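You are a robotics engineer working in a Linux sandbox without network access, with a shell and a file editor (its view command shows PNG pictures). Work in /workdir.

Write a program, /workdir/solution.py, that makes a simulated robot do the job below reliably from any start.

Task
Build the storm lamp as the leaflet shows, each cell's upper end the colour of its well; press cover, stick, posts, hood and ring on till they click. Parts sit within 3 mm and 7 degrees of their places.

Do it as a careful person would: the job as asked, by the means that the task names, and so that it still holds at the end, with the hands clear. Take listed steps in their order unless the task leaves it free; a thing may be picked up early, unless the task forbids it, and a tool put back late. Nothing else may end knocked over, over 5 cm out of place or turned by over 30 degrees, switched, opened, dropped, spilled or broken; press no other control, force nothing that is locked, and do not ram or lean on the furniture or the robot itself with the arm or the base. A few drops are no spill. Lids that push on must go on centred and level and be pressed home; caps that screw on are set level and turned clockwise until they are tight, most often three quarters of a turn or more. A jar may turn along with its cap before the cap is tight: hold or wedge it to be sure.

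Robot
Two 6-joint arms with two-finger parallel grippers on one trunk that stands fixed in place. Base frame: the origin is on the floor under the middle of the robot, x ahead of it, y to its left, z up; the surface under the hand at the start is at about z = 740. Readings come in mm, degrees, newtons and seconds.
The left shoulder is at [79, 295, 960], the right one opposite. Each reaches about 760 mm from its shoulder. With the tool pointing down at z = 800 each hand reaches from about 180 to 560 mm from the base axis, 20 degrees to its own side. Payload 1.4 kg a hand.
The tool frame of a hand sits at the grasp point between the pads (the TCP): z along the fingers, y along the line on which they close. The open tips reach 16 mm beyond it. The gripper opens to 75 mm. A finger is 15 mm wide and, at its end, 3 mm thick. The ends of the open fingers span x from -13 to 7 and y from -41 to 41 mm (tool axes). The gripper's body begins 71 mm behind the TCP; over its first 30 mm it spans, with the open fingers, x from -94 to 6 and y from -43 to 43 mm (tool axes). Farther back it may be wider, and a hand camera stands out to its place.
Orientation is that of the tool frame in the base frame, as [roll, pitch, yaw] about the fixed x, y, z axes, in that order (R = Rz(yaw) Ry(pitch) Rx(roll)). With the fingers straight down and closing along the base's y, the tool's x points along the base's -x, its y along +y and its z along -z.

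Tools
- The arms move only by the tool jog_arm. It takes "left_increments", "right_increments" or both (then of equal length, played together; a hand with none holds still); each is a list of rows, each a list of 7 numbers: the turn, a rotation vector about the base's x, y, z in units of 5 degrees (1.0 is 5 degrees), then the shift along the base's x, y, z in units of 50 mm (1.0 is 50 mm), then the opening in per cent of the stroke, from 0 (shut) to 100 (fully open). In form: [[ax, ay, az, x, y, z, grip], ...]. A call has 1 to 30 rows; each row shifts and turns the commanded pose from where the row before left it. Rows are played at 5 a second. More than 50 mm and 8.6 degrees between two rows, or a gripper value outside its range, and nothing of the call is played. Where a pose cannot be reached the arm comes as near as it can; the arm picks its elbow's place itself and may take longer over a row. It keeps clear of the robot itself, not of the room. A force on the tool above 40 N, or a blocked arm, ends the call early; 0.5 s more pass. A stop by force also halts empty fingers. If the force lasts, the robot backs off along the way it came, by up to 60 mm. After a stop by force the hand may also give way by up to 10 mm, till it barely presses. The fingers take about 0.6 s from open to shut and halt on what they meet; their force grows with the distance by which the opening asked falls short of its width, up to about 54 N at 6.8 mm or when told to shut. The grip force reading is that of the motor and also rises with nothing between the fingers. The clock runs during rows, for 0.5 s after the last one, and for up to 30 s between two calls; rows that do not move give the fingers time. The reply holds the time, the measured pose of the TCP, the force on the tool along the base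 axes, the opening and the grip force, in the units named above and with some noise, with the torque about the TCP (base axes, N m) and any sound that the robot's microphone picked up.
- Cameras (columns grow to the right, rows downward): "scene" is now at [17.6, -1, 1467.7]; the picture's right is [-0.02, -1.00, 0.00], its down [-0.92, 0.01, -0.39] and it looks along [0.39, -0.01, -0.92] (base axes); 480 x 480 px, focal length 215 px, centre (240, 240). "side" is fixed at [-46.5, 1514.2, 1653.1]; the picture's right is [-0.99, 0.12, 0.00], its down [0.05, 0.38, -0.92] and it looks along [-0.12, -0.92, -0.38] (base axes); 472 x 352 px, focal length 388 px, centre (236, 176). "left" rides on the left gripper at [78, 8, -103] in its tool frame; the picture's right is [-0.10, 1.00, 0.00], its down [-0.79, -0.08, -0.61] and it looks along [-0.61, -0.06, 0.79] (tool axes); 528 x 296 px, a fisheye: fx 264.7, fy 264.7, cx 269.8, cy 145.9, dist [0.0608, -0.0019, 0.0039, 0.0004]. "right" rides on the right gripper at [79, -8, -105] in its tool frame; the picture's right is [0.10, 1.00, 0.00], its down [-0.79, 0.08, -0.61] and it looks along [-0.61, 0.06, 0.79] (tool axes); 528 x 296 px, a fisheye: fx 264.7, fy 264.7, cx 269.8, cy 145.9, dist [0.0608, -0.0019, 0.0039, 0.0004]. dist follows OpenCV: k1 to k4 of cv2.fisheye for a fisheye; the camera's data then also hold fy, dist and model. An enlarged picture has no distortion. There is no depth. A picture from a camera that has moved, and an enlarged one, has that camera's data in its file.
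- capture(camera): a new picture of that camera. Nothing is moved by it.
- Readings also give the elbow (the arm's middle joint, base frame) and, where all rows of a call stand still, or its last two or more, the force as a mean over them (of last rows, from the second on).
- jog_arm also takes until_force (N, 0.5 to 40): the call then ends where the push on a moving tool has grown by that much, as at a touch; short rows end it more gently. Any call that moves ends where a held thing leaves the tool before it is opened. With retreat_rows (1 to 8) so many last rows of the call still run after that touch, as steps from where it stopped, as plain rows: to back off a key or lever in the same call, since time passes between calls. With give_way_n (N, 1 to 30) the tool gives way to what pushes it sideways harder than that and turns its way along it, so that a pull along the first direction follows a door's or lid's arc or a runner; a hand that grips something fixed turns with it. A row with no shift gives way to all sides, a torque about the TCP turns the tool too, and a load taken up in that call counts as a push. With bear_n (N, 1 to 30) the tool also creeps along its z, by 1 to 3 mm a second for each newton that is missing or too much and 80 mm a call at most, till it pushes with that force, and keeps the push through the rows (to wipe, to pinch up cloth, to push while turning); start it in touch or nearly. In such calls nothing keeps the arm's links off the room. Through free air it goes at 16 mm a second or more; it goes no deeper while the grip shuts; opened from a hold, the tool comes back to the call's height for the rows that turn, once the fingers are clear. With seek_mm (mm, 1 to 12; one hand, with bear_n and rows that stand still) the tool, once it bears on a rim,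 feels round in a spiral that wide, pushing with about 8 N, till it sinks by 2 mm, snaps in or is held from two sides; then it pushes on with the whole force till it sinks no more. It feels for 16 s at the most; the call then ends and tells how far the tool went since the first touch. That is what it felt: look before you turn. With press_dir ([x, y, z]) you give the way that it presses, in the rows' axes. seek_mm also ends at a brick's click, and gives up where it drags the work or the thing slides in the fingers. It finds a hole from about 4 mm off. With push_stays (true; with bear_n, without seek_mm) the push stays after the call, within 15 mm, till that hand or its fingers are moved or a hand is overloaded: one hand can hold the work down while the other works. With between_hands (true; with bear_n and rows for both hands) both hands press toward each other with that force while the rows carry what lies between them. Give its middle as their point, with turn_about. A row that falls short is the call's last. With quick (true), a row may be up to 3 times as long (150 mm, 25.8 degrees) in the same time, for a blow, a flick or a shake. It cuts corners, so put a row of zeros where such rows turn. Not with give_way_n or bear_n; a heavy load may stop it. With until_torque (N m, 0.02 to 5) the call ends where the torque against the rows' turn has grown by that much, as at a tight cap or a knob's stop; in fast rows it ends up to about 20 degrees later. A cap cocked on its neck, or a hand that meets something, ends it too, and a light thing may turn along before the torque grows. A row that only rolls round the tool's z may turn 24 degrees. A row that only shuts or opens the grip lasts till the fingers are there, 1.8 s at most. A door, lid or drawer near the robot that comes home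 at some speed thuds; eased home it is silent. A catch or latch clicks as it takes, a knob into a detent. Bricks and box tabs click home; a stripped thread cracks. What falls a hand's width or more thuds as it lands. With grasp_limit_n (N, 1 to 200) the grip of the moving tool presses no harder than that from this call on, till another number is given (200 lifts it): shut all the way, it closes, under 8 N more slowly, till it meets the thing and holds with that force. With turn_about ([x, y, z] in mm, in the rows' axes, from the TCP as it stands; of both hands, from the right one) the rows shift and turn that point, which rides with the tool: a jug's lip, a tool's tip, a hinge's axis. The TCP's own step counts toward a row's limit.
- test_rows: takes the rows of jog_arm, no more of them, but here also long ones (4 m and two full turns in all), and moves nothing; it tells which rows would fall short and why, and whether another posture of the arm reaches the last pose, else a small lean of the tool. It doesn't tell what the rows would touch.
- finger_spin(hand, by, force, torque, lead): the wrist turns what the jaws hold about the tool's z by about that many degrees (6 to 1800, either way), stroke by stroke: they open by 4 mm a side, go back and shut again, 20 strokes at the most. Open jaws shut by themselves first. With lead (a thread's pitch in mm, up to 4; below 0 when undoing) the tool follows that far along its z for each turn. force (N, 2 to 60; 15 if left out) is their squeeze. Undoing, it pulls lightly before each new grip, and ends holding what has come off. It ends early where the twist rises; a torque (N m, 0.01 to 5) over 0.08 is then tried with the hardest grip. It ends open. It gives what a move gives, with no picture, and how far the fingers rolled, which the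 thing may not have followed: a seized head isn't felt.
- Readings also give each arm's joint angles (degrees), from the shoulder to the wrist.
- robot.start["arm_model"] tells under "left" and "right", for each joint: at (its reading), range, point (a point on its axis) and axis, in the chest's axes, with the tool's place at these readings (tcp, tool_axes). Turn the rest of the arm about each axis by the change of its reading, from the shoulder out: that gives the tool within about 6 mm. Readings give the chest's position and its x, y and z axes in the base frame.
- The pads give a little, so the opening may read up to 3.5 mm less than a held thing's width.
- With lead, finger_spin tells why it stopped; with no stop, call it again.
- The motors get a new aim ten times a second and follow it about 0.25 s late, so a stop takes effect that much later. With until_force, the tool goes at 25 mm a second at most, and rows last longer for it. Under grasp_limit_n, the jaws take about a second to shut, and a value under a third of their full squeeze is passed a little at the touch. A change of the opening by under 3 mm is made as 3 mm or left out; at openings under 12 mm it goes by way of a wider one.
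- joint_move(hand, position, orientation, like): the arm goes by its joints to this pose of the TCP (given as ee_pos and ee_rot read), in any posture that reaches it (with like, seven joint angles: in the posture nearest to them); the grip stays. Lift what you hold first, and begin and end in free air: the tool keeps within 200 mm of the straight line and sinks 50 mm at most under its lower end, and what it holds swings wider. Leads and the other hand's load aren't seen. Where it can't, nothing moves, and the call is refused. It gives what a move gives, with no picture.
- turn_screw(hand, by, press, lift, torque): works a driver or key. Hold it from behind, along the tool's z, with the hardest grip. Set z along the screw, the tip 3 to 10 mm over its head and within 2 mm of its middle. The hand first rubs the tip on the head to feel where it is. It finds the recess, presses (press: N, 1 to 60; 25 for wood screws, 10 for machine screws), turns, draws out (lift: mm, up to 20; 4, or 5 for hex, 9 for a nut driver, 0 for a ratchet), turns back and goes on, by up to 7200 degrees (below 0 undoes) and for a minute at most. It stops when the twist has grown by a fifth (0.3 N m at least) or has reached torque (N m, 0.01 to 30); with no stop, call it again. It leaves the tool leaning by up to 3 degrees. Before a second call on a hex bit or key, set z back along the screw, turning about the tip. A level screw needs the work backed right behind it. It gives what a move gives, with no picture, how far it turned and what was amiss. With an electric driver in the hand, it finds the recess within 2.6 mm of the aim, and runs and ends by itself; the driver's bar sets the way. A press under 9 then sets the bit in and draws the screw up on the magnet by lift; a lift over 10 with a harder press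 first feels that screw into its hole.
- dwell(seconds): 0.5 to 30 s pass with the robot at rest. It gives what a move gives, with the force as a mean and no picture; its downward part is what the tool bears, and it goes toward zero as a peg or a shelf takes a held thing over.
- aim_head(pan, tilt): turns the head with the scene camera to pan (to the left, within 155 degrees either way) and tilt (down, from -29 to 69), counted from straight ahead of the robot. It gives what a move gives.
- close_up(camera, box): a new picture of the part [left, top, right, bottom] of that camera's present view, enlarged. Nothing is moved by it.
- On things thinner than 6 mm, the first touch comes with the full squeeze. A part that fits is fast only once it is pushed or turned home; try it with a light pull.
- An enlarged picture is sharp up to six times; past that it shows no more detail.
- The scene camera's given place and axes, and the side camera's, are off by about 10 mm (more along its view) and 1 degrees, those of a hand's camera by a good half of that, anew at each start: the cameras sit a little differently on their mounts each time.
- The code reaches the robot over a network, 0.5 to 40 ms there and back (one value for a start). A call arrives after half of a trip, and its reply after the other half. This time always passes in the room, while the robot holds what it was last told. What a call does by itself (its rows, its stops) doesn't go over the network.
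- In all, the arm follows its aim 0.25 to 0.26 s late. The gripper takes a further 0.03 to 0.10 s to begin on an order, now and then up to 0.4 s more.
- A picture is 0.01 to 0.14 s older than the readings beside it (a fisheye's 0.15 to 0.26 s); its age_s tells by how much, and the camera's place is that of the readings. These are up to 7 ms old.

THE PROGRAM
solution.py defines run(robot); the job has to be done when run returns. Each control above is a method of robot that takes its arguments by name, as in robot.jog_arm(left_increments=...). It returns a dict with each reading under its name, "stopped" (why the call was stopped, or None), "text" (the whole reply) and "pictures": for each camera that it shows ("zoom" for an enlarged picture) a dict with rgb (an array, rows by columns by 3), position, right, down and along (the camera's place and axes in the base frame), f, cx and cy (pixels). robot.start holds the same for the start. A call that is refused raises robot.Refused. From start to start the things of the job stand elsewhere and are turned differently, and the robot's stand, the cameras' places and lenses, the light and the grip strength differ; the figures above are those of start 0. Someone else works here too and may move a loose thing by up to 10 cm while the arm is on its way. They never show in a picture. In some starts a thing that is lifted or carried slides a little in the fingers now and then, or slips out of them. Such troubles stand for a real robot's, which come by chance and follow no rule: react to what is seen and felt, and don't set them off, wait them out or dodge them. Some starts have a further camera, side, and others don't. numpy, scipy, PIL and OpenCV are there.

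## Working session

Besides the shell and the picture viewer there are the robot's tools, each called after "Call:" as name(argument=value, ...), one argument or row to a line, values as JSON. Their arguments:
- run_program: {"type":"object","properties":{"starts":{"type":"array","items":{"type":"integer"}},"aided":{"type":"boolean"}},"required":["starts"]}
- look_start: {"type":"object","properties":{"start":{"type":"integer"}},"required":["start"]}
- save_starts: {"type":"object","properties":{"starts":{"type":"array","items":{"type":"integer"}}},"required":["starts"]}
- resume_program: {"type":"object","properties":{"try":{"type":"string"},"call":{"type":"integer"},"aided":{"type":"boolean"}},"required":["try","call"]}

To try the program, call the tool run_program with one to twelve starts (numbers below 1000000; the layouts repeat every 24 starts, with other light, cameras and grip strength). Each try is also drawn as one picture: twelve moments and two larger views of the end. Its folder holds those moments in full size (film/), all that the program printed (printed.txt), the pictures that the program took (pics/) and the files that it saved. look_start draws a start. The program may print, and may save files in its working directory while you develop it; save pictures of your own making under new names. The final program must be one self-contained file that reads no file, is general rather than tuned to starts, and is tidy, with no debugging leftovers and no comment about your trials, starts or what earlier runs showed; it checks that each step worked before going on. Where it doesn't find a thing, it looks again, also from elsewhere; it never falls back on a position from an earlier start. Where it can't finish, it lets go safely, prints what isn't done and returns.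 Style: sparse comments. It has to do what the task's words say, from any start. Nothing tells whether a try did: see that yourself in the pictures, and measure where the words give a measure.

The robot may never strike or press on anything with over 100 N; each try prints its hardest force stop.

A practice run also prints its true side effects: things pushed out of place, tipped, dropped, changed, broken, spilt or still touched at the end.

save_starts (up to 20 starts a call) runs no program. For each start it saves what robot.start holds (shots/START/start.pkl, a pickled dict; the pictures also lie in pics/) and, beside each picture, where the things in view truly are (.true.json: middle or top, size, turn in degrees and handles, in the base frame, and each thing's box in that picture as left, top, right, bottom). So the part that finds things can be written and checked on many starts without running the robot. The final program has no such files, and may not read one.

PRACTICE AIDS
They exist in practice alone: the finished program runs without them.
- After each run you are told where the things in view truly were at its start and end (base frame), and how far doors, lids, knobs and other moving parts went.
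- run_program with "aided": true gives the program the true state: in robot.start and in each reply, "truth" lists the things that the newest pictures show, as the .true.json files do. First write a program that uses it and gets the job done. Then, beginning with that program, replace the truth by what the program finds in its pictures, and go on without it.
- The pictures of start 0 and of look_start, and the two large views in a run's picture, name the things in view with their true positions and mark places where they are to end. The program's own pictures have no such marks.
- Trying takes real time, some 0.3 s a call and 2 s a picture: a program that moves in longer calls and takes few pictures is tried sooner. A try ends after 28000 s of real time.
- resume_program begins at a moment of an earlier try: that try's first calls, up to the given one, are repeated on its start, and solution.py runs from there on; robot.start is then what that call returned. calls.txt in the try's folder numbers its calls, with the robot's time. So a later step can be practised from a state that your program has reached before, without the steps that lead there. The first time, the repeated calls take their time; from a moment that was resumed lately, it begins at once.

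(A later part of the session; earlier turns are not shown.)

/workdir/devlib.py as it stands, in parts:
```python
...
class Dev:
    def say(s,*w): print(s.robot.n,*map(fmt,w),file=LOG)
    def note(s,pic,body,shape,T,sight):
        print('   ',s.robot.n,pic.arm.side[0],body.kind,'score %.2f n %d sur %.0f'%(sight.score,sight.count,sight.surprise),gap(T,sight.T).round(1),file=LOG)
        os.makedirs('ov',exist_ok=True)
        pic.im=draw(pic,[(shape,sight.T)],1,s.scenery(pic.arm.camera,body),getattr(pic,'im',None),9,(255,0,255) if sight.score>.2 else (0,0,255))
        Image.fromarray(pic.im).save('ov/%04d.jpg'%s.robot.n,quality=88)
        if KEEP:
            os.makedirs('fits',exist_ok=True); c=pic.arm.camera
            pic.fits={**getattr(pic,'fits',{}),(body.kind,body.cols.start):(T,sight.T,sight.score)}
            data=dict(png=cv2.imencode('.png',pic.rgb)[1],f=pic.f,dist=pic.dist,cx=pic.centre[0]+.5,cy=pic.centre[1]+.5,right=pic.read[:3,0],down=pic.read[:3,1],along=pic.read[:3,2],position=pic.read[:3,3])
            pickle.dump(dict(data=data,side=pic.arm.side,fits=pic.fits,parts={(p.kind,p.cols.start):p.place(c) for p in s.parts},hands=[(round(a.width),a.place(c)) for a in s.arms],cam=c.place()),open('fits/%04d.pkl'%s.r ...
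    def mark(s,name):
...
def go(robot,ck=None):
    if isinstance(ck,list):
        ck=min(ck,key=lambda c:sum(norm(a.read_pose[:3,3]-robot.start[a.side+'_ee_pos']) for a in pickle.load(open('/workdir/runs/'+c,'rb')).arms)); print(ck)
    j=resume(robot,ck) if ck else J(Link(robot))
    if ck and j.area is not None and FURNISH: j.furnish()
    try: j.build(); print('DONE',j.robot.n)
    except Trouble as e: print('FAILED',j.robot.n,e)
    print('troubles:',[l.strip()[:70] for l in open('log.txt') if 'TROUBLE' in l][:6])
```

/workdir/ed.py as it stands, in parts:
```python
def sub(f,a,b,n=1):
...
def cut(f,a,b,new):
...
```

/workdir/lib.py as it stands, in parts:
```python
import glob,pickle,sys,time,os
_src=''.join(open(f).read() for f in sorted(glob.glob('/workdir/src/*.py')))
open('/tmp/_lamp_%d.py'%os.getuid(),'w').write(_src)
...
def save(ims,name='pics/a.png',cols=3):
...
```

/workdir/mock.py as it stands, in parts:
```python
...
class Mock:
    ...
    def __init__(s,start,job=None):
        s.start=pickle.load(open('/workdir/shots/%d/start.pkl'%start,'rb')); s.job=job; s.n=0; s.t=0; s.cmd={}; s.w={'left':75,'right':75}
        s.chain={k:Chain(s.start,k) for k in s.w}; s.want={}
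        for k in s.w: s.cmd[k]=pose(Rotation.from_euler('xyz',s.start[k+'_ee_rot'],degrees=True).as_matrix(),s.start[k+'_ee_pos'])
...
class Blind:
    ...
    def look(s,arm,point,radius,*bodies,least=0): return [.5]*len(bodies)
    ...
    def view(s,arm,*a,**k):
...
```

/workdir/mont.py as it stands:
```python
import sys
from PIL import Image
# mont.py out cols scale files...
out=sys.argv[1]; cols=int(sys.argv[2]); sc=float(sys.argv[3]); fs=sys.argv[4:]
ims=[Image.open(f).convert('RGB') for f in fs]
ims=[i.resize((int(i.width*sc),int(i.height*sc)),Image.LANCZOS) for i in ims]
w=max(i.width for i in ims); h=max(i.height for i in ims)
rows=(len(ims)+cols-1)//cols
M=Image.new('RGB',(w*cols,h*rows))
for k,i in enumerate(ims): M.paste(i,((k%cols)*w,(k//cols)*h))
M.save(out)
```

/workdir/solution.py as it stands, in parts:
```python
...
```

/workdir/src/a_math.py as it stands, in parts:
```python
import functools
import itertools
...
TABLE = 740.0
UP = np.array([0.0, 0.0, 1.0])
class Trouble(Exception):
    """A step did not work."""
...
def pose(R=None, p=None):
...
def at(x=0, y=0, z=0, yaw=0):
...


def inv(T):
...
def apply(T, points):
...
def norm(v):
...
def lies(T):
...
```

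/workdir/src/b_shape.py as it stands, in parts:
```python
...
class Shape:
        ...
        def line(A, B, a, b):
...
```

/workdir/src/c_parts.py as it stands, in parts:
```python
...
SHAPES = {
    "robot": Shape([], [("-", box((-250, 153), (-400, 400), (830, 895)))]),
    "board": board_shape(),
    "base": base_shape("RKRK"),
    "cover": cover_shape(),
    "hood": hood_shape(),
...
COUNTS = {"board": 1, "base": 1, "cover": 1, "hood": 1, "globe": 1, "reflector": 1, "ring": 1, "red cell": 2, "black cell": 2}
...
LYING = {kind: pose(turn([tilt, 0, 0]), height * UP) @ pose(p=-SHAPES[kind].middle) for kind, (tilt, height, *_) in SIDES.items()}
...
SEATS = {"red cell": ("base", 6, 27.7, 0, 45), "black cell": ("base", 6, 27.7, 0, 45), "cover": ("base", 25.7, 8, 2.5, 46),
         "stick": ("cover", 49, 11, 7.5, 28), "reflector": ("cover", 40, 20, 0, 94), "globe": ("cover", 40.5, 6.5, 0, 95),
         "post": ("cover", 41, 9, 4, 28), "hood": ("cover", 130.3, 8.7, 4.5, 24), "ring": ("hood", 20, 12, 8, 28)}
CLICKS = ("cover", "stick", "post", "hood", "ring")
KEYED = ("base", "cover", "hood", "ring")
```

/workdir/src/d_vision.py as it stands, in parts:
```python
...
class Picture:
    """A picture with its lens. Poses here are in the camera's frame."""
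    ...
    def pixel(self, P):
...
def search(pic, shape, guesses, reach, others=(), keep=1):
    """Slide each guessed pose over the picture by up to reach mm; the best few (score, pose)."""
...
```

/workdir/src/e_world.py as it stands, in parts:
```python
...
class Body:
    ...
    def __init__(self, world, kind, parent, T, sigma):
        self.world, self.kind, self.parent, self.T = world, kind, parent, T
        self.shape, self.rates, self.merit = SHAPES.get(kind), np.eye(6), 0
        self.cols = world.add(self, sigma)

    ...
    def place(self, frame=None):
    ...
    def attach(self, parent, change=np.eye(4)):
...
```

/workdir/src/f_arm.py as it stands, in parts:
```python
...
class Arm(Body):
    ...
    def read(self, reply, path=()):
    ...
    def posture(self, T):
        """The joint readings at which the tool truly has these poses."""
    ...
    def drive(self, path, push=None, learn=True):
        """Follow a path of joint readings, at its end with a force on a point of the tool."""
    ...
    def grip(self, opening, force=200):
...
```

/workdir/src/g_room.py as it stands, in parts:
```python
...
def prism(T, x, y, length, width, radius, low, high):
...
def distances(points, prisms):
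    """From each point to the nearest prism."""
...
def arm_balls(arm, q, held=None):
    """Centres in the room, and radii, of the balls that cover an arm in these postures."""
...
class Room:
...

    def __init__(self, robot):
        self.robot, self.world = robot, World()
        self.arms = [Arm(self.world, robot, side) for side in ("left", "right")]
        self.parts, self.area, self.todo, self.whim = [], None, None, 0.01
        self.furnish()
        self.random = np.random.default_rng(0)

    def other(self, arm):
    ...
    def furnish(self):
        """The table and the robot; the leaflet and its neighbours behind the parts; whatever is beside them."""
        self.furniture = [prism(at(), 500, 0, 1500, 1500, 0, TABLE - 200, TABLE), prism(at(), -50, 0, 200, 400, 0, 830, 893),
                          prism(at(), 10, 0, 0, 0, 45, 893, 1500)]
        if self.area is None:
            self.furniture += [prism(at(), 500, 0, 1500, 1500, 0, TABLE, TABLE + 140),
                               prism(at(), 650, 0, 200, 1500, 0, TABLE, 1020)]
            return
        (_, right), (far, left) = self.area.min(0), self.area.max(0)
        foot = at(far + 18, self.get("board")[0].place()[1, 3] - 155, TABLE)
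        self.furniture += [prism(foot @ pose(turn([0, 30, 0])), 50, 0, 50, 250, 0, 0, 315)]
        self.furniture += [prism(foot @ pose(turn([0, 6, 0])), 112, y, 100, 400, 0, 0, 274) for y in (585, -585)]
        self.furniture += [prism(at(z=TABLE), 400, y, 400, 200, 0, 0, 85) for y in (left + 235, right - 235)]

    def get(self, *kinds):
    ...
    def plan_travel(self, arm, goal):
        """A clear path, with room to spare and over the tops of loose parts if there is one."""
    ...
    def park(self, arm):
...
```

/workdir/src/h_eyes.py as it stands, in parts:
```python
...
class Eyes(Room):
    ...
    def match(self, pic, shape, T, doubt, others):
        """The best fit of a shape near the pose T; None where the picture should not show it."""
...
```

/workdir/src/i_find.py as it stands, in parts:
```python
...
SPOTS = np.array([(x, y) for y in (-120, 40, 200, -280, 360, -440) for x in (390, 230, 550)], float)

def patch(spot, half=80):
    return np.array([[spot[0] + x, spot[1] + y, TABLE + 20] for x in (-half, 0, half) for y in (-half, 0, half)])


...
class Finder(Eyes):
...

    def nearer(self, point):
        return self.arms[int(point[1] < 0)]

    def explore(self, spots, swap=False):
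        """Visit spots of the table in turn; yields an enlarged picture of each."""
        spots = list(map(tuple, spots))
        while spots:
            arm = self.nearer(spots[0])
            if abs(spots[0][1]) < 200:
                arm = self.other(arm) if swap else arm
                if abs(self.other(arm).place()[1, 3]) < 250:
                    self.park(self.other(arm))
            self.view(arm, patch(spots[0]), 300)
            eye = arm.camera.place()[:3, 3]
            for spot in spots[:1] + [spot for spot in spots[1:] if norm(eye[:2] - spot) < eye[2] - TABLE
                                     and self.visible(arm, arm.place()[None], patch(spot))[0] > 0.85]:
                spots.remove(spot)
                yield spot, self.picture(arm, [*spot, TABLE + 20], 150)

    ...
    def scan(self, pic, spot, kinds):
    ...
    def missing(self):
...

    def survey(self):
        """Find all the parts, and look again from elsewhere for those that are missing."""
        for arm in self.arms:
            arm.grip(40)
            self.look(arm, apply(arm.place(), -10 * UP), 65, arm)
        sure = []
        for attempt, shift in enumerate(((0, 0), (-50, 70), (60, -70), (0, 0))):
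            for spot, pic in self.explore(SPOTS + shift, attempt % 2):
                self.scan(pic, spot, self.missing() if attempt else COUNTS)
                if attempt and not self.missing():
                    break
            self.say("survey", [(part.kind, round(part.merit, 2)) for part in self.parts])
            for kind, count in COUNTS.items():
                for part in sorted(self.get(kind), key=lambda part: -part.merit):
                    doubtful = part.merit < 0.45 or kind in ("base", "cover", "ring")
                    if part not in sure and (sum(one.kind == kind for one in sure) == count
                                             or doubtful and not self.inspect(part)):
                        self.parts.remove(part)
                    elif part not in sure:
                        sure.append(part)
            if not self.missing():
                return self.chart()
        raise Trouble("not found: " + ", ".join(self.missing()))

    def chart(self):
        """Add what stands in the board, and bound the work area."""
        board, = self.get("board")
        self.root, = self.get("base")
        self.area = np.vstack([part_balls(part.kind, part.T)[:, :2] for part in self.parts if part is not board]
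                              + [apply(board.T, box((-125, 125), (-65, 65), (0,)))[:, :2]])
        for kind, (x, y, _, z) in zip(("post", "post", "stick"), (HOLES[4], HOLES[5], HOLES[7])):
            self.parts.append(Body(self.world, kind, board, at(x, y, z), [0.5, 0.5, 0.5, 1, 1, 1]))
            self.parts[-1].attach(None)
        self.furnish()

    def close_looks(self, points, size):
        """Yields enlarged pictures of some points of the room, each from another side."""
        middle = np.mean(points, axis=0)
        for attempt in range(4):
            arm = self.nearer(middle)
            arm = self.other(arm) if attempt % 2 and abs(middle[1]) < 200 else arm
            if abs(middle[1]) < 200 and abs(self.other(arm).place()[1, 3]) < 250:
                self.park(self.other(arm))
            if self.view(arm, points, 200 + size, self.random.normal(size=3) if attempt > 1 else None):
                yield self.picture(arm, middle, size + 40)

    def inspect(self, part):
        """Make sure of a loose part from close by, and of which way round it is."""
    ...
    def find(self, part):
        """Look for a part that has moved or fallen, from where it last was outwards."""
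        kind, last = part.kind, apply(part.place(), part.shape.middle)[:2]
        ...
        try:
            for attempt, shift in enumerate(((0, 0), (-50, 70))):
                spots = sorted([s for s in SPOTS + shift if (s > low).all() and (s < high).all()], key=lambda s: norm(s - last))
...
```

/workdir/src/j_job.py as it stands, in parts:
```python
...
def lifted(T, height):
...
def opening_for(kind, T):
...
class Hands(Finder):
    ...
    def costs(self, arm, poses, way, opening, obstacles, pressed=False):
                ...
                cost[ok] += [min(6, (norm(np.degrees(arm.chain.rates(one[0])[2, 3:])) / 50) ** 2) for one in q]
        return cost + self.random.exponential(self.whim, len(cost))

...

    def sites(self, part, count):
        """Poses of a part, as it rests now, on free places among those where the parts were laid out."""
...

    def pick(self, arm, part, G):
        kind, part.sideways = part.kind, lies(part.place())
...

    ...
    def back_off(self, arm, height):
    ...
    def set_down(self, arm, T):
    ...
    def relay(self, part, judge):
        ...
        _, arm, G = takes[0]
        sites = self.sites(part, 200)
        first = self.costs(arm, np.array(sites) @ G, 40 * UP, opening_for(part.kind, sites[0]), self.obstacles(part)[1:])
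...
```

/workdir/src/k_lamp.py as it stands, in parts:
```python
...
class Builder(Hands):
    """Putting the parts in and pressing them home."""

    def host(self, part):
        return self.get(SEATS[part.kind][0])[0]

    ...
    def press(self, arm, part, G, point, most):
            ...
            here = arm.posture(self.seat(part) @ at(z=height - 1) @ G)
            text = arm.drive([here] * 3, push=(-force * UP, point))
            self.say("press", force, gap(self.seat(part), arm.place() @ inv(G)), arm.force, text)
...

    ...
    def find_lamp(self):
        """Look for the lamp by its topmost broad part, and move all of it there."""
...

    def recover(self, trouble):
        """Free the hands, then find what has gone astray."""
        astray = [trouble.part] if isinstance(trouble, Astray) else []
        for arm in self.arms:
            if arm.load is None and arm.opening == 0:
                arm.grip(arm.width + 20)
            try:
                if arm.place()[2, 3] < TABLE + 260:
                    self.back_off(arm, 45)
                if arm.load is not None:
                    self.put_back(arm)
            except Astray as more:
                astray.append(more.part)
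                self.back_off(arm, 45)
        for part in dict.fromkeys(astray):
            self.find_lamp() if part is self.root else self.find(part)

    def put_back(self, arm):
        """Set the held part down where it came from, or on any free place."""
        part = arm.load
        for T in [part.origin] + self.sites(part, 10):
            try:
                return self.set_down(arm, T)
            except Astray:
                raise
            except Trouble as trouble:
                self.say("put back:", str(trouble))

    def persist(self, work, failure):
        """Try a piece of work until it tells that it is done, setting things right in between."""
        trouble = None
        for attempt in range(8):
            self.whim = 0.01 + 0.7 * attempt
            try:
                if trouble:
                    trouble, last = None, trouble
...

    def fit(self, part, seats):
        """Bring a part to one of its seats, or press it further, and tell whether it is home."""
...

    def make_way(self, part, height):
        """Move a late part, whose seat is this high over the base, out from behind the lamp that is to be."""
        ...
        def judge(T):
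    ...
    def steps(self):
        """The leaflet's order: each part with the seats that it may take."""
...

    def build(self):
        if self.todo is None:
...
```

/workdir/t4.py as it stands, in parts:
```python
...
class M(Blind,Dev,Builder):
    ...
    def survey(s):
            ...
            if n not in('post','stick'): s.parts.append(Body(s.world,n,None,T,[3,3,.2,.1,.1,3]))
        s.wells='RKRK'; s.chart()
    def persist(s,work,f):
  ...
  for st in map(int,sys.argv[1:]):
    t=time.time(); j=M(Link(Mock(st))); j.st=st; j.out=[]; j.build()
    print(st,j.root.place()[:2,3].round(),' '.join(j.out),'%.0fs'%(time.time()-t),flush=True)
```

View /workdir/runs/028_start1/film.png

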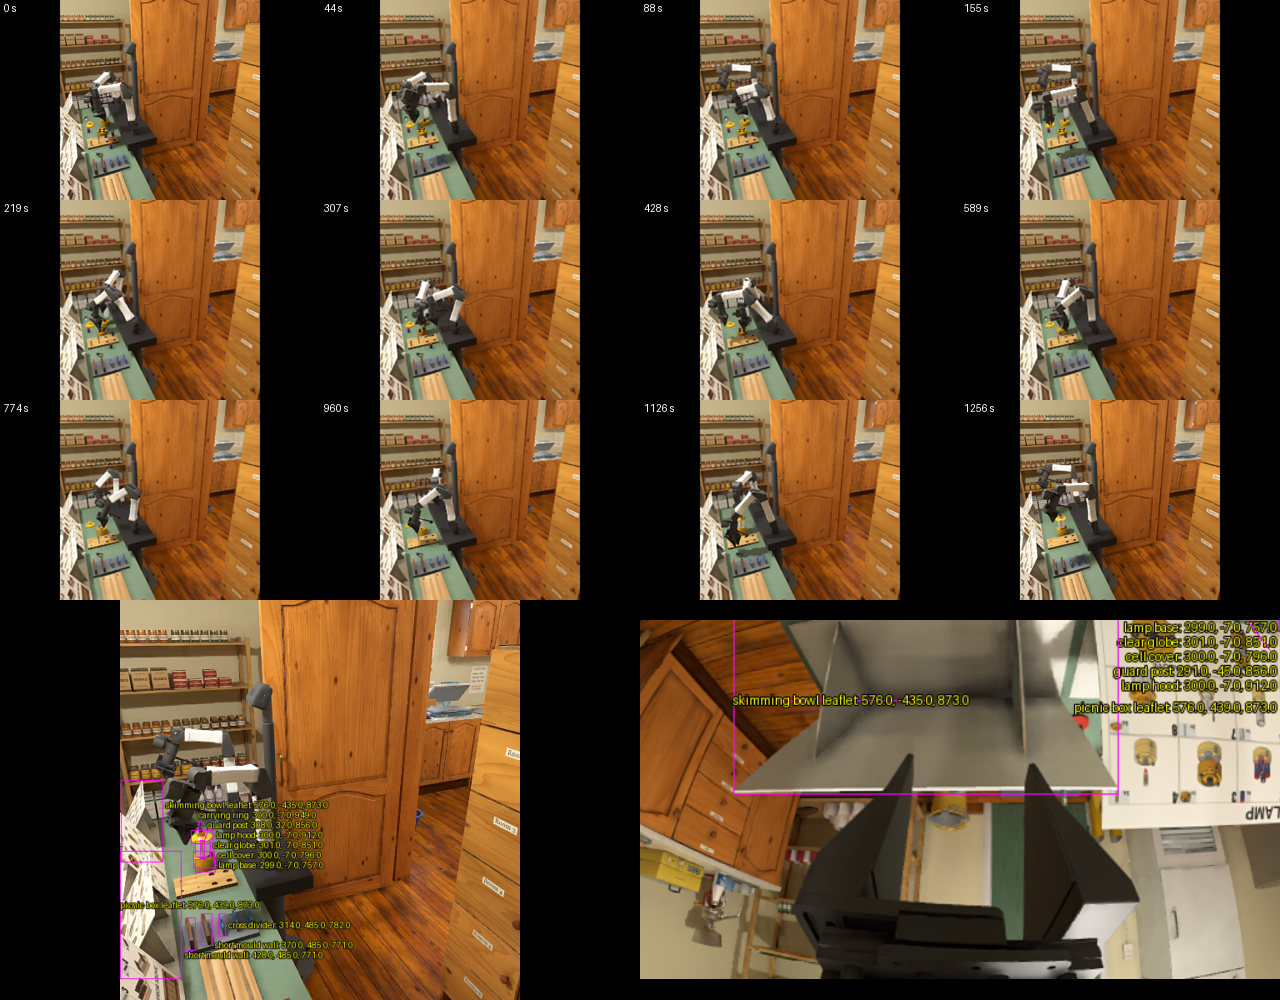

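```bash
cd /workdir && export OMP_NUM_THREADS=1; cat > q1.py <<'E'
from mock import *
j=pickle.load(open('runs/027_start1/ck_s10_641.pkl','rb'))
path,q,T=pickle.load(open('runs/028_start1/stop.pkl','rb'))
a=j.arms[1]; print(a.chain.points, a.parent.T[:3,3], a.chain.low,a.chain.high)
c,r=arm_balls(a,q); print(np.c_[c,r][-12:].round())
print(np.round(path[:18]))
E
python q1.py; grep STOP runs/028_start1/log.txt; grep -h "hardest press" runs/0*/log.txt | sed 's/.*hardest/hardest/' | sort | uniq -c; grep -c . runs/027_start{5,11}/log.txt; python mont.py pics/a.png 3 0.8 shots/{1,25}/pics/000_s*.png runs/028_start1/pics/*_right.png 2>&1 | tail -1; ls runs/028_start1/pics/*right.png
```

```text
[[  0.     0.     0.  ]
 [ 20.01   0.08  40.9 ]
 [ 19.97   0.02 304.87]
 [265.01   0.03 364.92]
 [265.04   0.   290.84]
 [265.04   0.   290.84]] [  66.72 -301.46  916.9 ] [-148.  -88.  -88. -178.  -88. -118.] [173. 118.  85.  -2.  88. 118.]
[[  34. -336. 1000.   48.]
 [  -1. -373. 1032.   48.]
 [ -36. -410. 1064.   48.]
 [ -73. -450. 1099.   48.]
 [ -74. -450. 1171.   46.]
 [ -47. -418. 1199.   46.]
 [ -19. -387. 1227.   46.]
 [   9. -356. 1255.   46.]
 [  39. -322. 1285.   46.]
 [  72. -286. 1293.   34.]
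 [ 106. -248. 1283.   40.]
 [  65. -293. 1247.   34.]]
[[ 60. -25.  35. -16. -16. -90.]
 [ 59. -27.  34. -16. -15. -89.]
 [ 59. -28.  34. -16. -15. -89.]
 [ 58. -30.  33. -16. -15. -89.]
 [ 58. -33.  32. -16. -14. -88.]
 [ 57. -35.  31. -15. -14. -88.]
 [ 56. -38.  30. -15. -13. -87.]
 [ 55. -41.  29. -15. -13. -87.]
 [ 55. -44.  28. -15. -12. -86.]
 [ 54. -47.  26. -14. -11. -86.]
 [ 52. -51.  25. -14. -10. -85.]
 [ 51. -55.  23. -14. -10. -84.]
 [ 50. -58.  22. -14.  -9. -83.]
 [ 49. -56.  22. -15.  -9. -78.]
 [ 48. -54.  22. -16.  -8. -73.]
 [ 47. -51.  22. -17.  -8. -67.]
 [ 46. -48.  22. -18.  -8. -61.]
 [ 45. -45.  22. -20.  -8. -55.]]
643 STOP the right forearm leant on something, up to 49 N | hardest press of base, trunk or arm so far: 48 N | stopped in row 15 (right hand): the arm was blocked (forearm on something outside); the commanded pose is now 
643 STOPPED AT right [ 47.8 -57.4  23.2 -14.   -4.3 -76.9] [ 128.8 -181.  1106.6] from [ 60.  -24.8  35.  -16.2 -15.6 -89.6] to [ 20.9  24.2  25.4 -52.1  -0.3  88.7]
      8 hardest press of base, trunk or arm so far: 48 N
      1 hardest press of base, trunk or arm so far: 48 N | stopped in row 15 (right hand): the arm was blocked (forearm on something outside); the commanded pose is now 
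      5 hardest press of base, trunk or arm so far: 59 N
runs/027_start5/log.txt:907
runs/027_start11/log.txt:1448
FileNotFoundError: [Errno 2] No such file or directory: 'shots/25/pics/000_s*.png'
runs/028_start1/pics/699_right.png
runs/028_start1/pics/703_right.png
```

```bash
cd /workdir && export OMP_NUM_THREADS=1; cat > q1.py <<'E'
from lib import *
ims=[]
for s in range(24):
    st=pickle.load(open('shots/%d/start.pkl'%s,'rb'))
    c=[(k,p) for k,p in st['pictures'].items() if k in('scene','side') and norm(np.array(p['position'])[:2])>300]
    if not c: continue
    k,p=c[0]; pic=Picture(p); im=p['rgb'].copy(); C=inv(pic.read)
    for A,B in [((x,y,z),(x2,y2,z2)) for y in(-430,430) for y2 in(y,) for (x,z,x2,z2) in((140,740,140,1300),(-150,740,-150,1300),(140,1300,-150,1300),(140,740,-150,740))]:
        u=pic.pixel(apply(C,[A,B])).astype(int); cv2.line(im,tuple(u[0].tolist()),tuple(u[1].tolist()),(255,0,255),1)
    u=pic.pixel(apply(C,[50,0,1000])).astype(int); h=int(pic.f*800/norm(apply(C,[50,0,1000])))
    im=cv2.getRectSubPix(im,(2*h,2*h),tuple(map(float,u))); im=cv2.resize(im,(260,260),interpolation=cv2.INTER_CUBIC); cv2.putText(im,str(s),(5,20),0,.6,(255,0,255),2); ims.append(im)
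save(ims,cols=6); print(len(ims))
E
python q1.py
```

```text
24
```

View /workdir/pics/a.png

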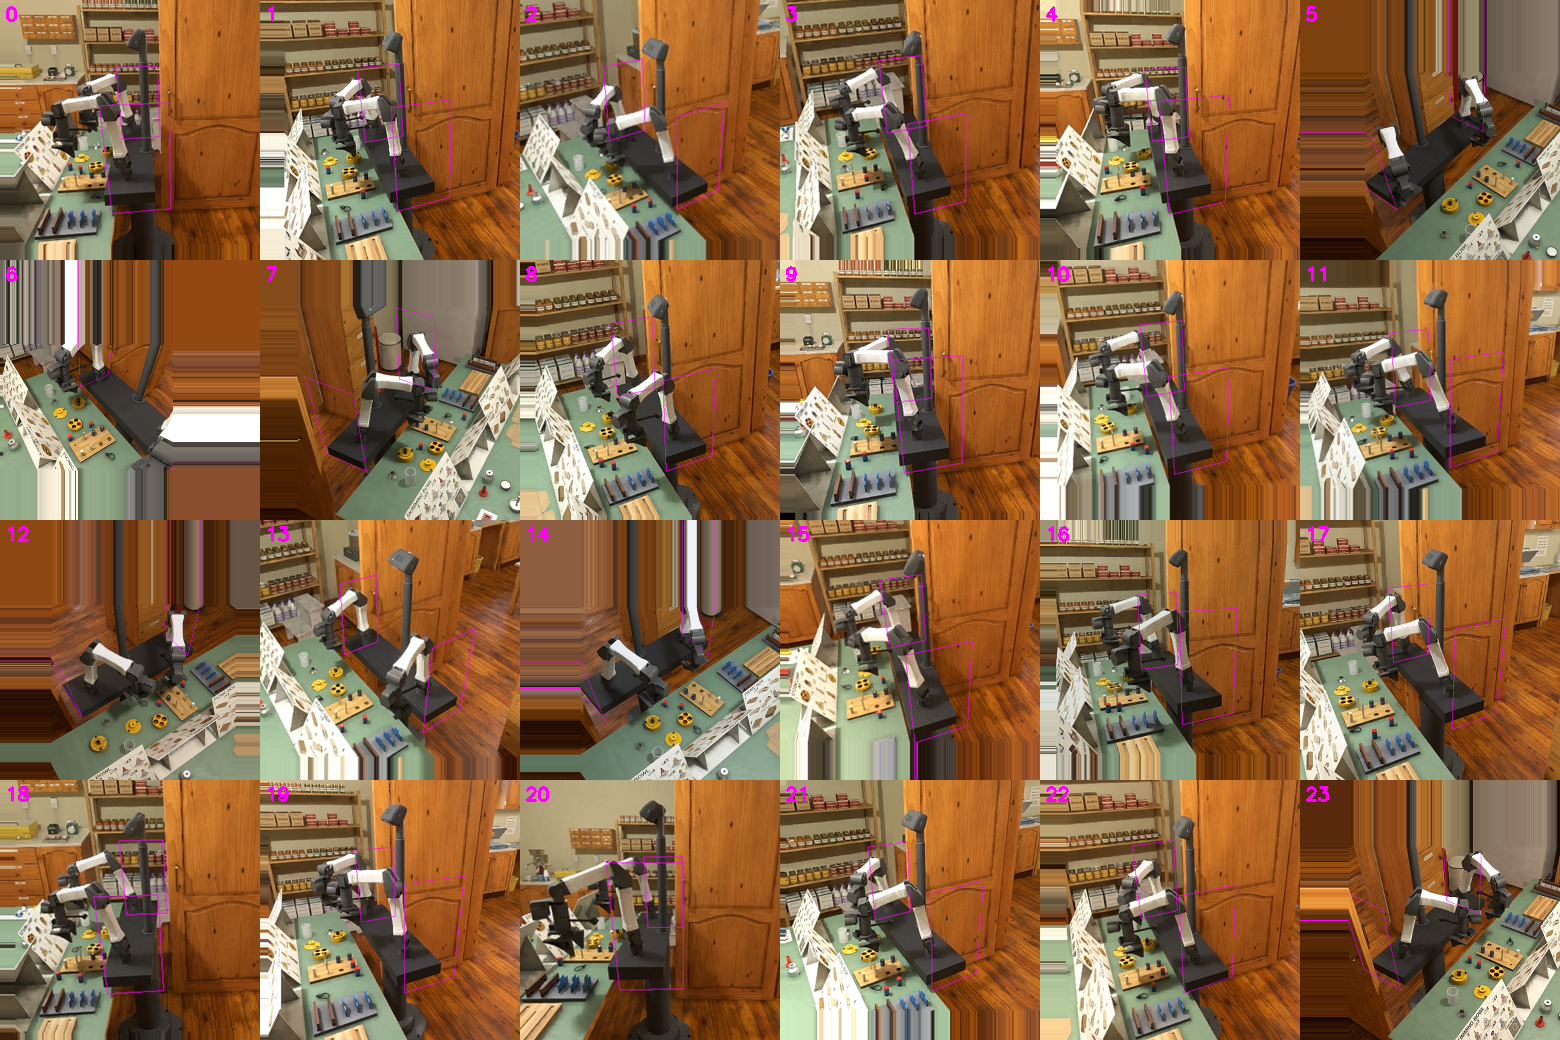

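```bash
cd /workdir && cat > q2.py <<'E'
from ed import *
sub('g_room.py','''                          prism(at(), 10, 0, 0, 0, 45, 893, 1500)]
''','''                          prism(at(), 10, 0, 0, 0, 45, 893, 1500), prism(at(), -630, 0, 500, 1500, 0, 0, 2000)]
        self.furniture += [prism(at(), -370, y, 500, 500, 0, 0, 2000) for y in (910, -910)]
''')
sub('g_room.py','''"""The table and the robot; the leaflet and its neighbours behind the parts; whatever is beside them."""''','''"""The table, the robot and the unseen room round it; the leaflets behind the parts; whatever is beside them."""''')
sub('g_room.py','''self.parts, self.area, self.todo, self.whim = [], None, None, 0.01''','''self.parts, self.area, self.attempt = [], None, 0''')
sub('j_job.py','''self.random.exponential(self.whim, len(cost))''','''self.random.exponential(0.01 + 0.7 * self.attempt, len(cost))''')
sub('e_world.py','''self.shape, self.rates, self.merit = SHAPES.get(kind), np.eye(6), 0''','''self.shape, self.rates, self.merit, self.sure = SHAPES.get(kind), np.eye(6), 0, False''')
cut('i_find.py','    def nearer(','''            self.view(arm, patch(spots[0]), 300)''','''    def looker(self, point, swap):
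        """Choose an empty hand to look at a point, and take the other one out of its way."""
        central = abs(point[1]) < 200
        arm = self.arms[int(point[1] < 0) ^ bool(swap and central)]
        arm = arm if arm.load is None else self.other(arm)
        if central and abs(self.other(arm).place()[1, 3]) < 250:
            self.park(self.other(arm))
        return arm

    def explore(self, spots, swap=False):
        """Visit spots of the table in turn; yields an enlarged picture of each."""
        spots = list(map(tuple, spots))
        while spots:
            arm = self.looker(spots[0], swap)
''')
cut('i_find.py','''            arm = self.nearer(middle)''','''            if self.view(arm, points, 200 + size''','''            arm = self.looker(middle, attempt % 2)
''')
cut('i_find.py','    def survey(','    def chart(','''    def survey(self):
        """Look for the parts that are missing, each time from elsewhere; whether all are found."""
        for arm in self.arms:
            arm.grip(40)
            self.look(arm, apply(arm.place(), -10 * UP), 65, arm)
        for spot, pic in self.explore(SPOTS + SHIFTS[self.attempt % 3], self.attempt % 2):
            self.scan(pic, spot, self.missing() if self.attempt else COUNTS)
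            if self.attempt and not self.missing():
                break
        self.say("survey", [(part.kind, round(part.merit, 2)) for part in self.parts])
        for kind, count in COUNTS.items():
            for part in sorted(self.get(kind), key=lambda part: -part.merit):
                if not part.sure and sum(one.sure for one in self.get(kind)) < count:
                    part.sure = part.merit > 0.45 and kind not in ("base", "cover", "ring") or self.inspect(part)
                if not part.sure:
                    self.parts.remove(part)
        return not self.missing()

''')
sub('i_find.py','''

def patch(''','''SHIFTS = (0, 0), (-50, 70), (60, -70)


def patch(''')
sub('i_find.py','''enumerate(((0, 0), (-50, 70))):''','''enumerate(SHIFTS[:2]):''')
cut('j_job.py','    def sites(','    def pick(','''    def sites(self, arm, part, T, G):
        """Free places among the parts for one that rests as at T, easiest first in the grasp G: cost, pose."""
        radius, obstacles = part.shape.size if lies(T) else part.shape.radius, self.obstacles(part)[1:]
        rest = at(*-apply(T, part.shape.middle)[:2]) @ T
        rest[2, 3] = (LYING[part.kind][2, 3] if lies(T) else 0) + TABLE
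        points = self.random.uniform(self.area.min(0), self.area.max(0), (3000, 2))
        sides = ConvexHull(self.area).equations
        room = distances(np.c_[points, np.full(len(points), TABLE + 15)], obstacles)
        room = np.minimum(room, 30 - (points @ sides[:, :2].T + sides[:, 2]).max(1)) - radius
        points = points[room > min(35, np.sort(room)[-60])][:200]
        poses = np.array([at(*point, 0, self.random.uniform(0, 360)) @ rest for point in points])
        costs = self.costs(arm, poses @ G, 40 * UP, opening_for(part.kind, T), obstacles)
        return [(costs[i], poses[i]) for i in np.argsort(costs)[:15] if costs[i] < np.inf]

''')
cut('j_job.py','''        sites = self.sites(part, 200)''',None,'''        ways = [(first / 2 + judge(T), T) for first, T in self.sites(arm, part, part.place(), G)]
        cost, T = min(ways, key=lambda way: way[0], default=(np.inf, None))
        self.say("relay", part.kind, direct, cost, T is not None and T[:3, 3])
        if cost < direct - 6:
            self.pick(arm, part, G)
            self.set_down(arm, T)

    def put_back(self, arm):
        """Set the held part down on a free place."""
        part = arm.load
        for _, T in self.sites(arm, part, part.origin if part.sideways else at(), inv(part.T))[:3]:
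            if self.plan_travel(arm, arm.posture(lifted(T, 36) @ inv(part.T))) is not None:
                return self.set_down(arm, T)
''')
cut('k_lamp.py','    def recover(','    def fit(','''    def recover(self, trouble):
        """Draw the hands back, now and then set a part down to take it anew, and find what has gone astray."""
        if isinstance(trouble, Astray):
            self.astray.append(trouble.part)
        for arm in self.arms:
            part = arm.load
            if part is None and arm.opening == 0:
                arm.grip(arm.width + 20)
            if arm.place()[2, 3] < TABLE + 260:
                self.back_off(arm, 45)
            if part and self.attempt % 2 == 0 and (part.sideways or part.kind not in TOPPLES):
                self.put_back(arm)
        while self.astray:
            if self.astray[0] is self.root:
                self.find_lamp()
            else:
                self.find(self.astray[0])
            self.astray = [part for part in self.astray if part is not self.astray[0]]

    def persist(self, work, failure):
        """Try a piece of work until it tells that it is done, setting things right in between."""
        trouble = None
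        for self.attempt in range(8):
            try:
                if trouble:
                    trouble, last = None, trouble
                    self.recover(last)
                if work():
                    return
            except (Trouble, self.robot.Refused, np.linalg.LinAlgError) as new:
                self.say("TROUBLE", str(new))
                trouble = new
        raise Trouble("%s: %s" % (failure, trouble) if trouble else failure)

''')
cut('k_lamp.py','    def build(',None,'''    def prepare(self):
        self.persist(self.survey, "the parts are not all found")
        self.chart()
        self.todo, height = self.steps(), SEATS["cover"][1]
        for part in self.get("hood") + self.get("ring"):
            height += SEATS[part.kind][1]
            self.persist(lambda: self.make_way(part, height), "the %s stands in the way" % part.kind)

    def build(self):
        while self.todo:
            part, seats = self.todo[0]
            self.mark("s%d" % (12 - len(self.todo)))
            self.persist(lambda: self.fit(part, seats), "the %s is not home" % part.kind)
            if part.kind == "cover":
                part.attach(None)
                self.root.attach(part)
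                self.root = part
            self.todo.pop(0)
        self.mark("s12")

    def withdraw(self):
        """Set down whatever is held, and take both hands away."""
        for arm in self.arms:
            for _ in range(3):
                with contextlib.suppress(Trouble, self.robot.Refused):
                    if arm.place()[2, 3] < TABLE + 260:
                        self.back_off(arm, 30)
                    if arm.load is not None:
                        self.put_back(arm)
                    self.park(arm)
                    break


def run(robot):
    job = Builder(robot)
    try:
        job.prepare()
        job.build()
        print("The lamp is built.")
    except Trouble as trouble:
        print("Not done: %s. Not fitted: %s." % (trouble, ", ".join(part.kind for part, _ in job.todo) or "all parts"))
    job.withdraw()
''')
sub('k_lamp.py','''    def host(self, part):
''','''    def __init__(self, robot):
        super().__init__(robot)
        self.todo, self.astray, self.helpers = [], [], []

    def host(self, part):
''')
sub('a_math.py','import functools','import contextlib\nimport functools')
sub('c_parts.py','''KEYED = (''','''TOPPLES = ("stick", "post", "ring")
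KEYED = (''')
sub('./devlib.py','''    try: j.build(); print('DONE',j.robot.n)
    except Trouble as e: print('FAILED',j.robot.n,e)
''','''    if ck and not hasattr(j,'astray'): j.astray=[]; j.attempt=0
    try:
        if not ck: j.prepare()
        j.build(); print('DONE',j.robot.n)
    except Trouble as e: print('FAILED',j.robot.n,e)
    j.withdraw()
''')
sub('./t4.py','s.wells=\'RKRK\'; s.chart()','s.wells=\'RKRK\'; return True')
sub('./t4.py','j.out=[]; j.build()','j.out=[]; j.prepare(); j.build(); j.withdraw()')
E
python q2.py; cat > mk.py <<'E'
# builds the self-contained program
import glob,re,ast,sys
s=''.join(open(f).read() for f in sorted(glob.glob('/workdir/src/*.py')))
s=re.sub(r'    def (note|say)\(self, \*\w+\):\n        pass\n\n','',s)
s=re.sub(r'(?m)^ *self\.(say|note|mark)\(.*\n','',s)
s=s.replace('text = arm.drive([here]','arm.drive([here]')
ast.parse(s); assert not re.search(r'self\.(say|note|mark)\(',s)
open(sys.argv[1] if len(sys.argv)>1 else '/workdir/solution.py','w').write(s); print(s.count('\n'),'lines')
E
python mk.py /tmp/final.py; python -m pyflakes /tmp/final.py 2>&1 | head; export OMP_NUM_THREADS=1; (python t4.py 20 21 22 0 1 2 3 4 5 6 7 8  > /tmp/a.txt 2>&1 & python t4.py 23 9 10 11 12 13 14 15 16 17 18 19 > /tmp/b.txt 2>&1; wait); cat /tmp/a.txt /tmp/b.txt | cut -c1-200
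```

```text
2072 lines
python3.13: No module named pyflakes
20 [414. -40.] |rin 5l20 |pas 9r25 14s
21 [319.  -6.] |rin 3l21 |pas 4r20 24s
22 [377.   7.] |rin 2l21 |pas 4r20 21s
0 [273.   5.] |RELAY 16>2 |cov 6l10 |rin 1r10 |pas 4l20 27s
1 [303.  -6.] |rin 2l13 |pas 4r20 26s
2 [290.   2.] |RELAY 12>1 |rin 1l10 |pas 4r20 33s
3 [ 277. -161.] |rin 3l21 |pas 4r20 9s
4 [299.  -9.] |rin 4l21 |pas 4r20 14s
5 [502. -60.] |pos 7l40 |rin 4l10 |pas 7r30 8s
6 [ 390. -110.] |rin 1l0 |pas 3r10 10s
7 [428. -65.] |rin 2l0 |pas 4r20 9s
8 [349. -56.] |rin 3l21 |pas 4r20 10s
23 [535. -53.] |RELAY 14>12 |sti 8l40 |pos 7r40 |RELAY 14>14 |rin 14l16 |pas 10r33 13s
9 [311.  -8.] |rin 2r10 |pas 4l20 12s
10 [422. -94.] |RELAY 12>4 |rin 3l21 |pas 4r20 28s
11 [359. -52.] |RELAY inf>1 |rin 1l10 |pas 3r20 23s
12 [435. -48.] |rin 3l21 |pas 4r20 16s
13 [403. -92.] |RELAY 14>6 |rin 6l21 |pas 3r20 16s
14 [490. -60.] |RELAY inf>4 |pos 7l40 |rin 4l10 |pas 7r30 10s
15 [368. -66.] |RELAY inf>4 |rin 4r10 |pas 7l30 13s
16 [ 384. -112.] |RELAY 12>1 |rin 1l13 |pas 3r10 14s
17 [543. -42.] |RELAY 12>10 |sti 8l40 |pos 8r40 |pos 6l30 |RELAY 12>10 |rin 12l31 |pas 13r50 10s
18 [292.  17.] |rin 4l13 |pas 3r10 NV 22s
19 [449. -57.] |pos 6r40 |rin 3l21 |pas 4r20 10s
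```

```bash
cd /workdir && cat > st.py <<'E'
# per step: calls, stuck events, troubles
import sys,re,glob
for d in sorted(sum([glob.glob('/workdir/runs/%s'%a) for a in sys.argv[1:]],[])):
    o=[]; last=0; cur='survey'; ev=''; n=0
    for l in open(d+'/log.txt'):
        m=re.match(r'(\d+) (.*)',l)
        if not m: continue
        n,t=int(m.group(1)),m.group(2)
        if t.startswith('====='): o.append('%s:%d%s'%(cur,n-last,ev)); last=n; cur=t.split()[1]; ev=''
        elif t.startswith('stuck'): ev+='s'
        elif t.startswith('TROUBLE'): ev+='T'
        elif t.startswith('STOP'): ev+='!'
        elif t.startswith('left at') : ev+='.' 
    print(d.split('/')[-1],' '.join(o),'%s:%d%s'%(cur,n-last,ev))
E
python st.py '027*'; grep -B2 -A1 "stuck" runs/027_start*/log.txt | grep -v score | head -5; for r in 1 5 11; do grep -E "^[0-9]+ +(off|stuck)" runs/027_start$r/log.txt | grep -B2 -A1 stuck | cut -c1-60 | sed 's/  */ /g' | tr '\n' ' ' | sed 's/--/\n/g' | sed 's/\] \[[^]]*\]*/]/g' | cut -c1-220; done | head -40
```

```text
027_start1 survey:69 surveyed:0 s0:56. s1:50. s2:48. s3:99s. s4:57s. s5:47. s6:53. s7:53s. s8:57. s9:52. s10:71Ts. s11:4TTTTTTTT
027_start11 survey:64 surveyed:24T s0:46. s1:75T. s2:49s. s3:325ssssssT. s4:39. s5:70. s6:49. s7:40. s8:73. s9:46. s10:45. s11:50T
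027_start5 survey:62 surveyed:0 s0:65. s1:55. s2:92T. s3:129T. s4:43. s5:47. s6:62. s7:43. s8:71. s9:59. s10:64. s11:43T
runs/027_start1/log.txt-276   off [-2.2  1.7 27.9 -0.1  0.4 -0.1] [ 0.6 -0.4  3.5]
runs/027_start1/log.txt:276 stuck at 20.70
--
runs/027_start1/log.txt-364   off [ 2.2 -1.   8.2 -0.1 -0.3  0.2] [-1.1 -0.7  2.4]
runs/027_start1/log.txt:364 stuck at 2.50
271 off [-1.6 1.6 30.6 -0. 0.3 1. ] 276 off [-2.2 1.7 27.9 -0.1 0.4 -0.1] 276 stuck at 20.70 280 off [-2. 1.6 28. -0.2 0.2 -0.1] 
 359 off [ 0.3 -0.6 12.7 0. 0.2 -0. ] 364 off [ 2.2 -1. 8.2 -0.1 -0.3 0.2] 364 stuck at 2.50 368 off [ 0.3 -0.2 0.5 -0.2 -0.3 0.6] 
 510 off [-0.1 -0.3 11.4 0.1 -0.1 0.1] 513 off [ 3.1 1.3 6.5 0.6 -1.2 -0.5] 513 stuck at 0.00 517 off [ 2.7 1.2 5.6 1.3 -2.7 -0.2] 
 688 off [ 0.4 -0.5 13.3 0.6 -0.3 -0.2] 696 off [-0.1 -1. 6.7 0.1 -0.1 -0.5] 696 stuck at 4.50 700 off [ 0.3 -0.3 0.9 0.1 0. -0.1] 
247 off [-0.9 1.9 7.3 0.4 0.3 0.1] 250 off [-0.9 2.1 7. 0.7 0.3 0.1] 250 stuck at 0.00 254 off [-0.6 1.9 1. 1.3 0.7 -0.4] 
 306 off [-2. 0.5 6.4 0.1 0.5 -0. ] 309 off [-2.1 0.4 4.3 0. 0.6 0. ] 309 stuck at 0.00 313 off [-2.1 0.4 3.7 0.2 0.7 -0.1] 
 351 off [-2.2 0.1 4.1 0.2 0.9 -0.2] 354 off [-2.2 0.4 2.6 0.3 0.8 0. ] 354 stuck at 0.00 358 off [-2.2 0.4 2.5 0.4 0.8 -0.2] 
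 394 off [-2. 0.3 6.8 0.1 0.4 0.1] 397 off [-2.1 0.4 4.9 0.2 0.4 -0. ] 397 stuck at 0.00 401 off [-2.1 0.4 4.4 0.2 0.5 -0.1] 
 420 off [-2.2 0.1 4.2 0.3 1.1 -0.2] 423 off [-2.1 0.4 3.6 0.2 0.7 0.1] 423 stuck at 0.00 427 off [-2.1 0.4 3.4 0.3 0.6 -0.2] 
 465 off [-1.8 0.3 7.4 0.1 0.5 -0.2] 468 off [-2.2 0.3 4.1 -0.1 0.8 -0.2] 468 stuck at 0.00 472 off [-2.2 0.4 3.1 0.4 0.7 -0.5] 
 505 off [-1.7 0.3 7.1 -0.1 0.4 -0.3] 508 off [-2. 0.4 5. -0.2 0.6 -0.4] 508 stuck at 0.00 512 off [-2.1 0.4 4. 0. 0.6 -0.3] 
```

```bash
cd /workdir
cat > dev_solution.py <<'E'
import sys; sys.path.insert(0,'/workdir')
from devlib import *
def run(robot): go(robot)
E
cp dev_solution.py solution.py; du -sh runs; df -h . | tail -1
```

```text
3.6G	runs
/dev/vda        252G  5.1G   77G   7% /
```

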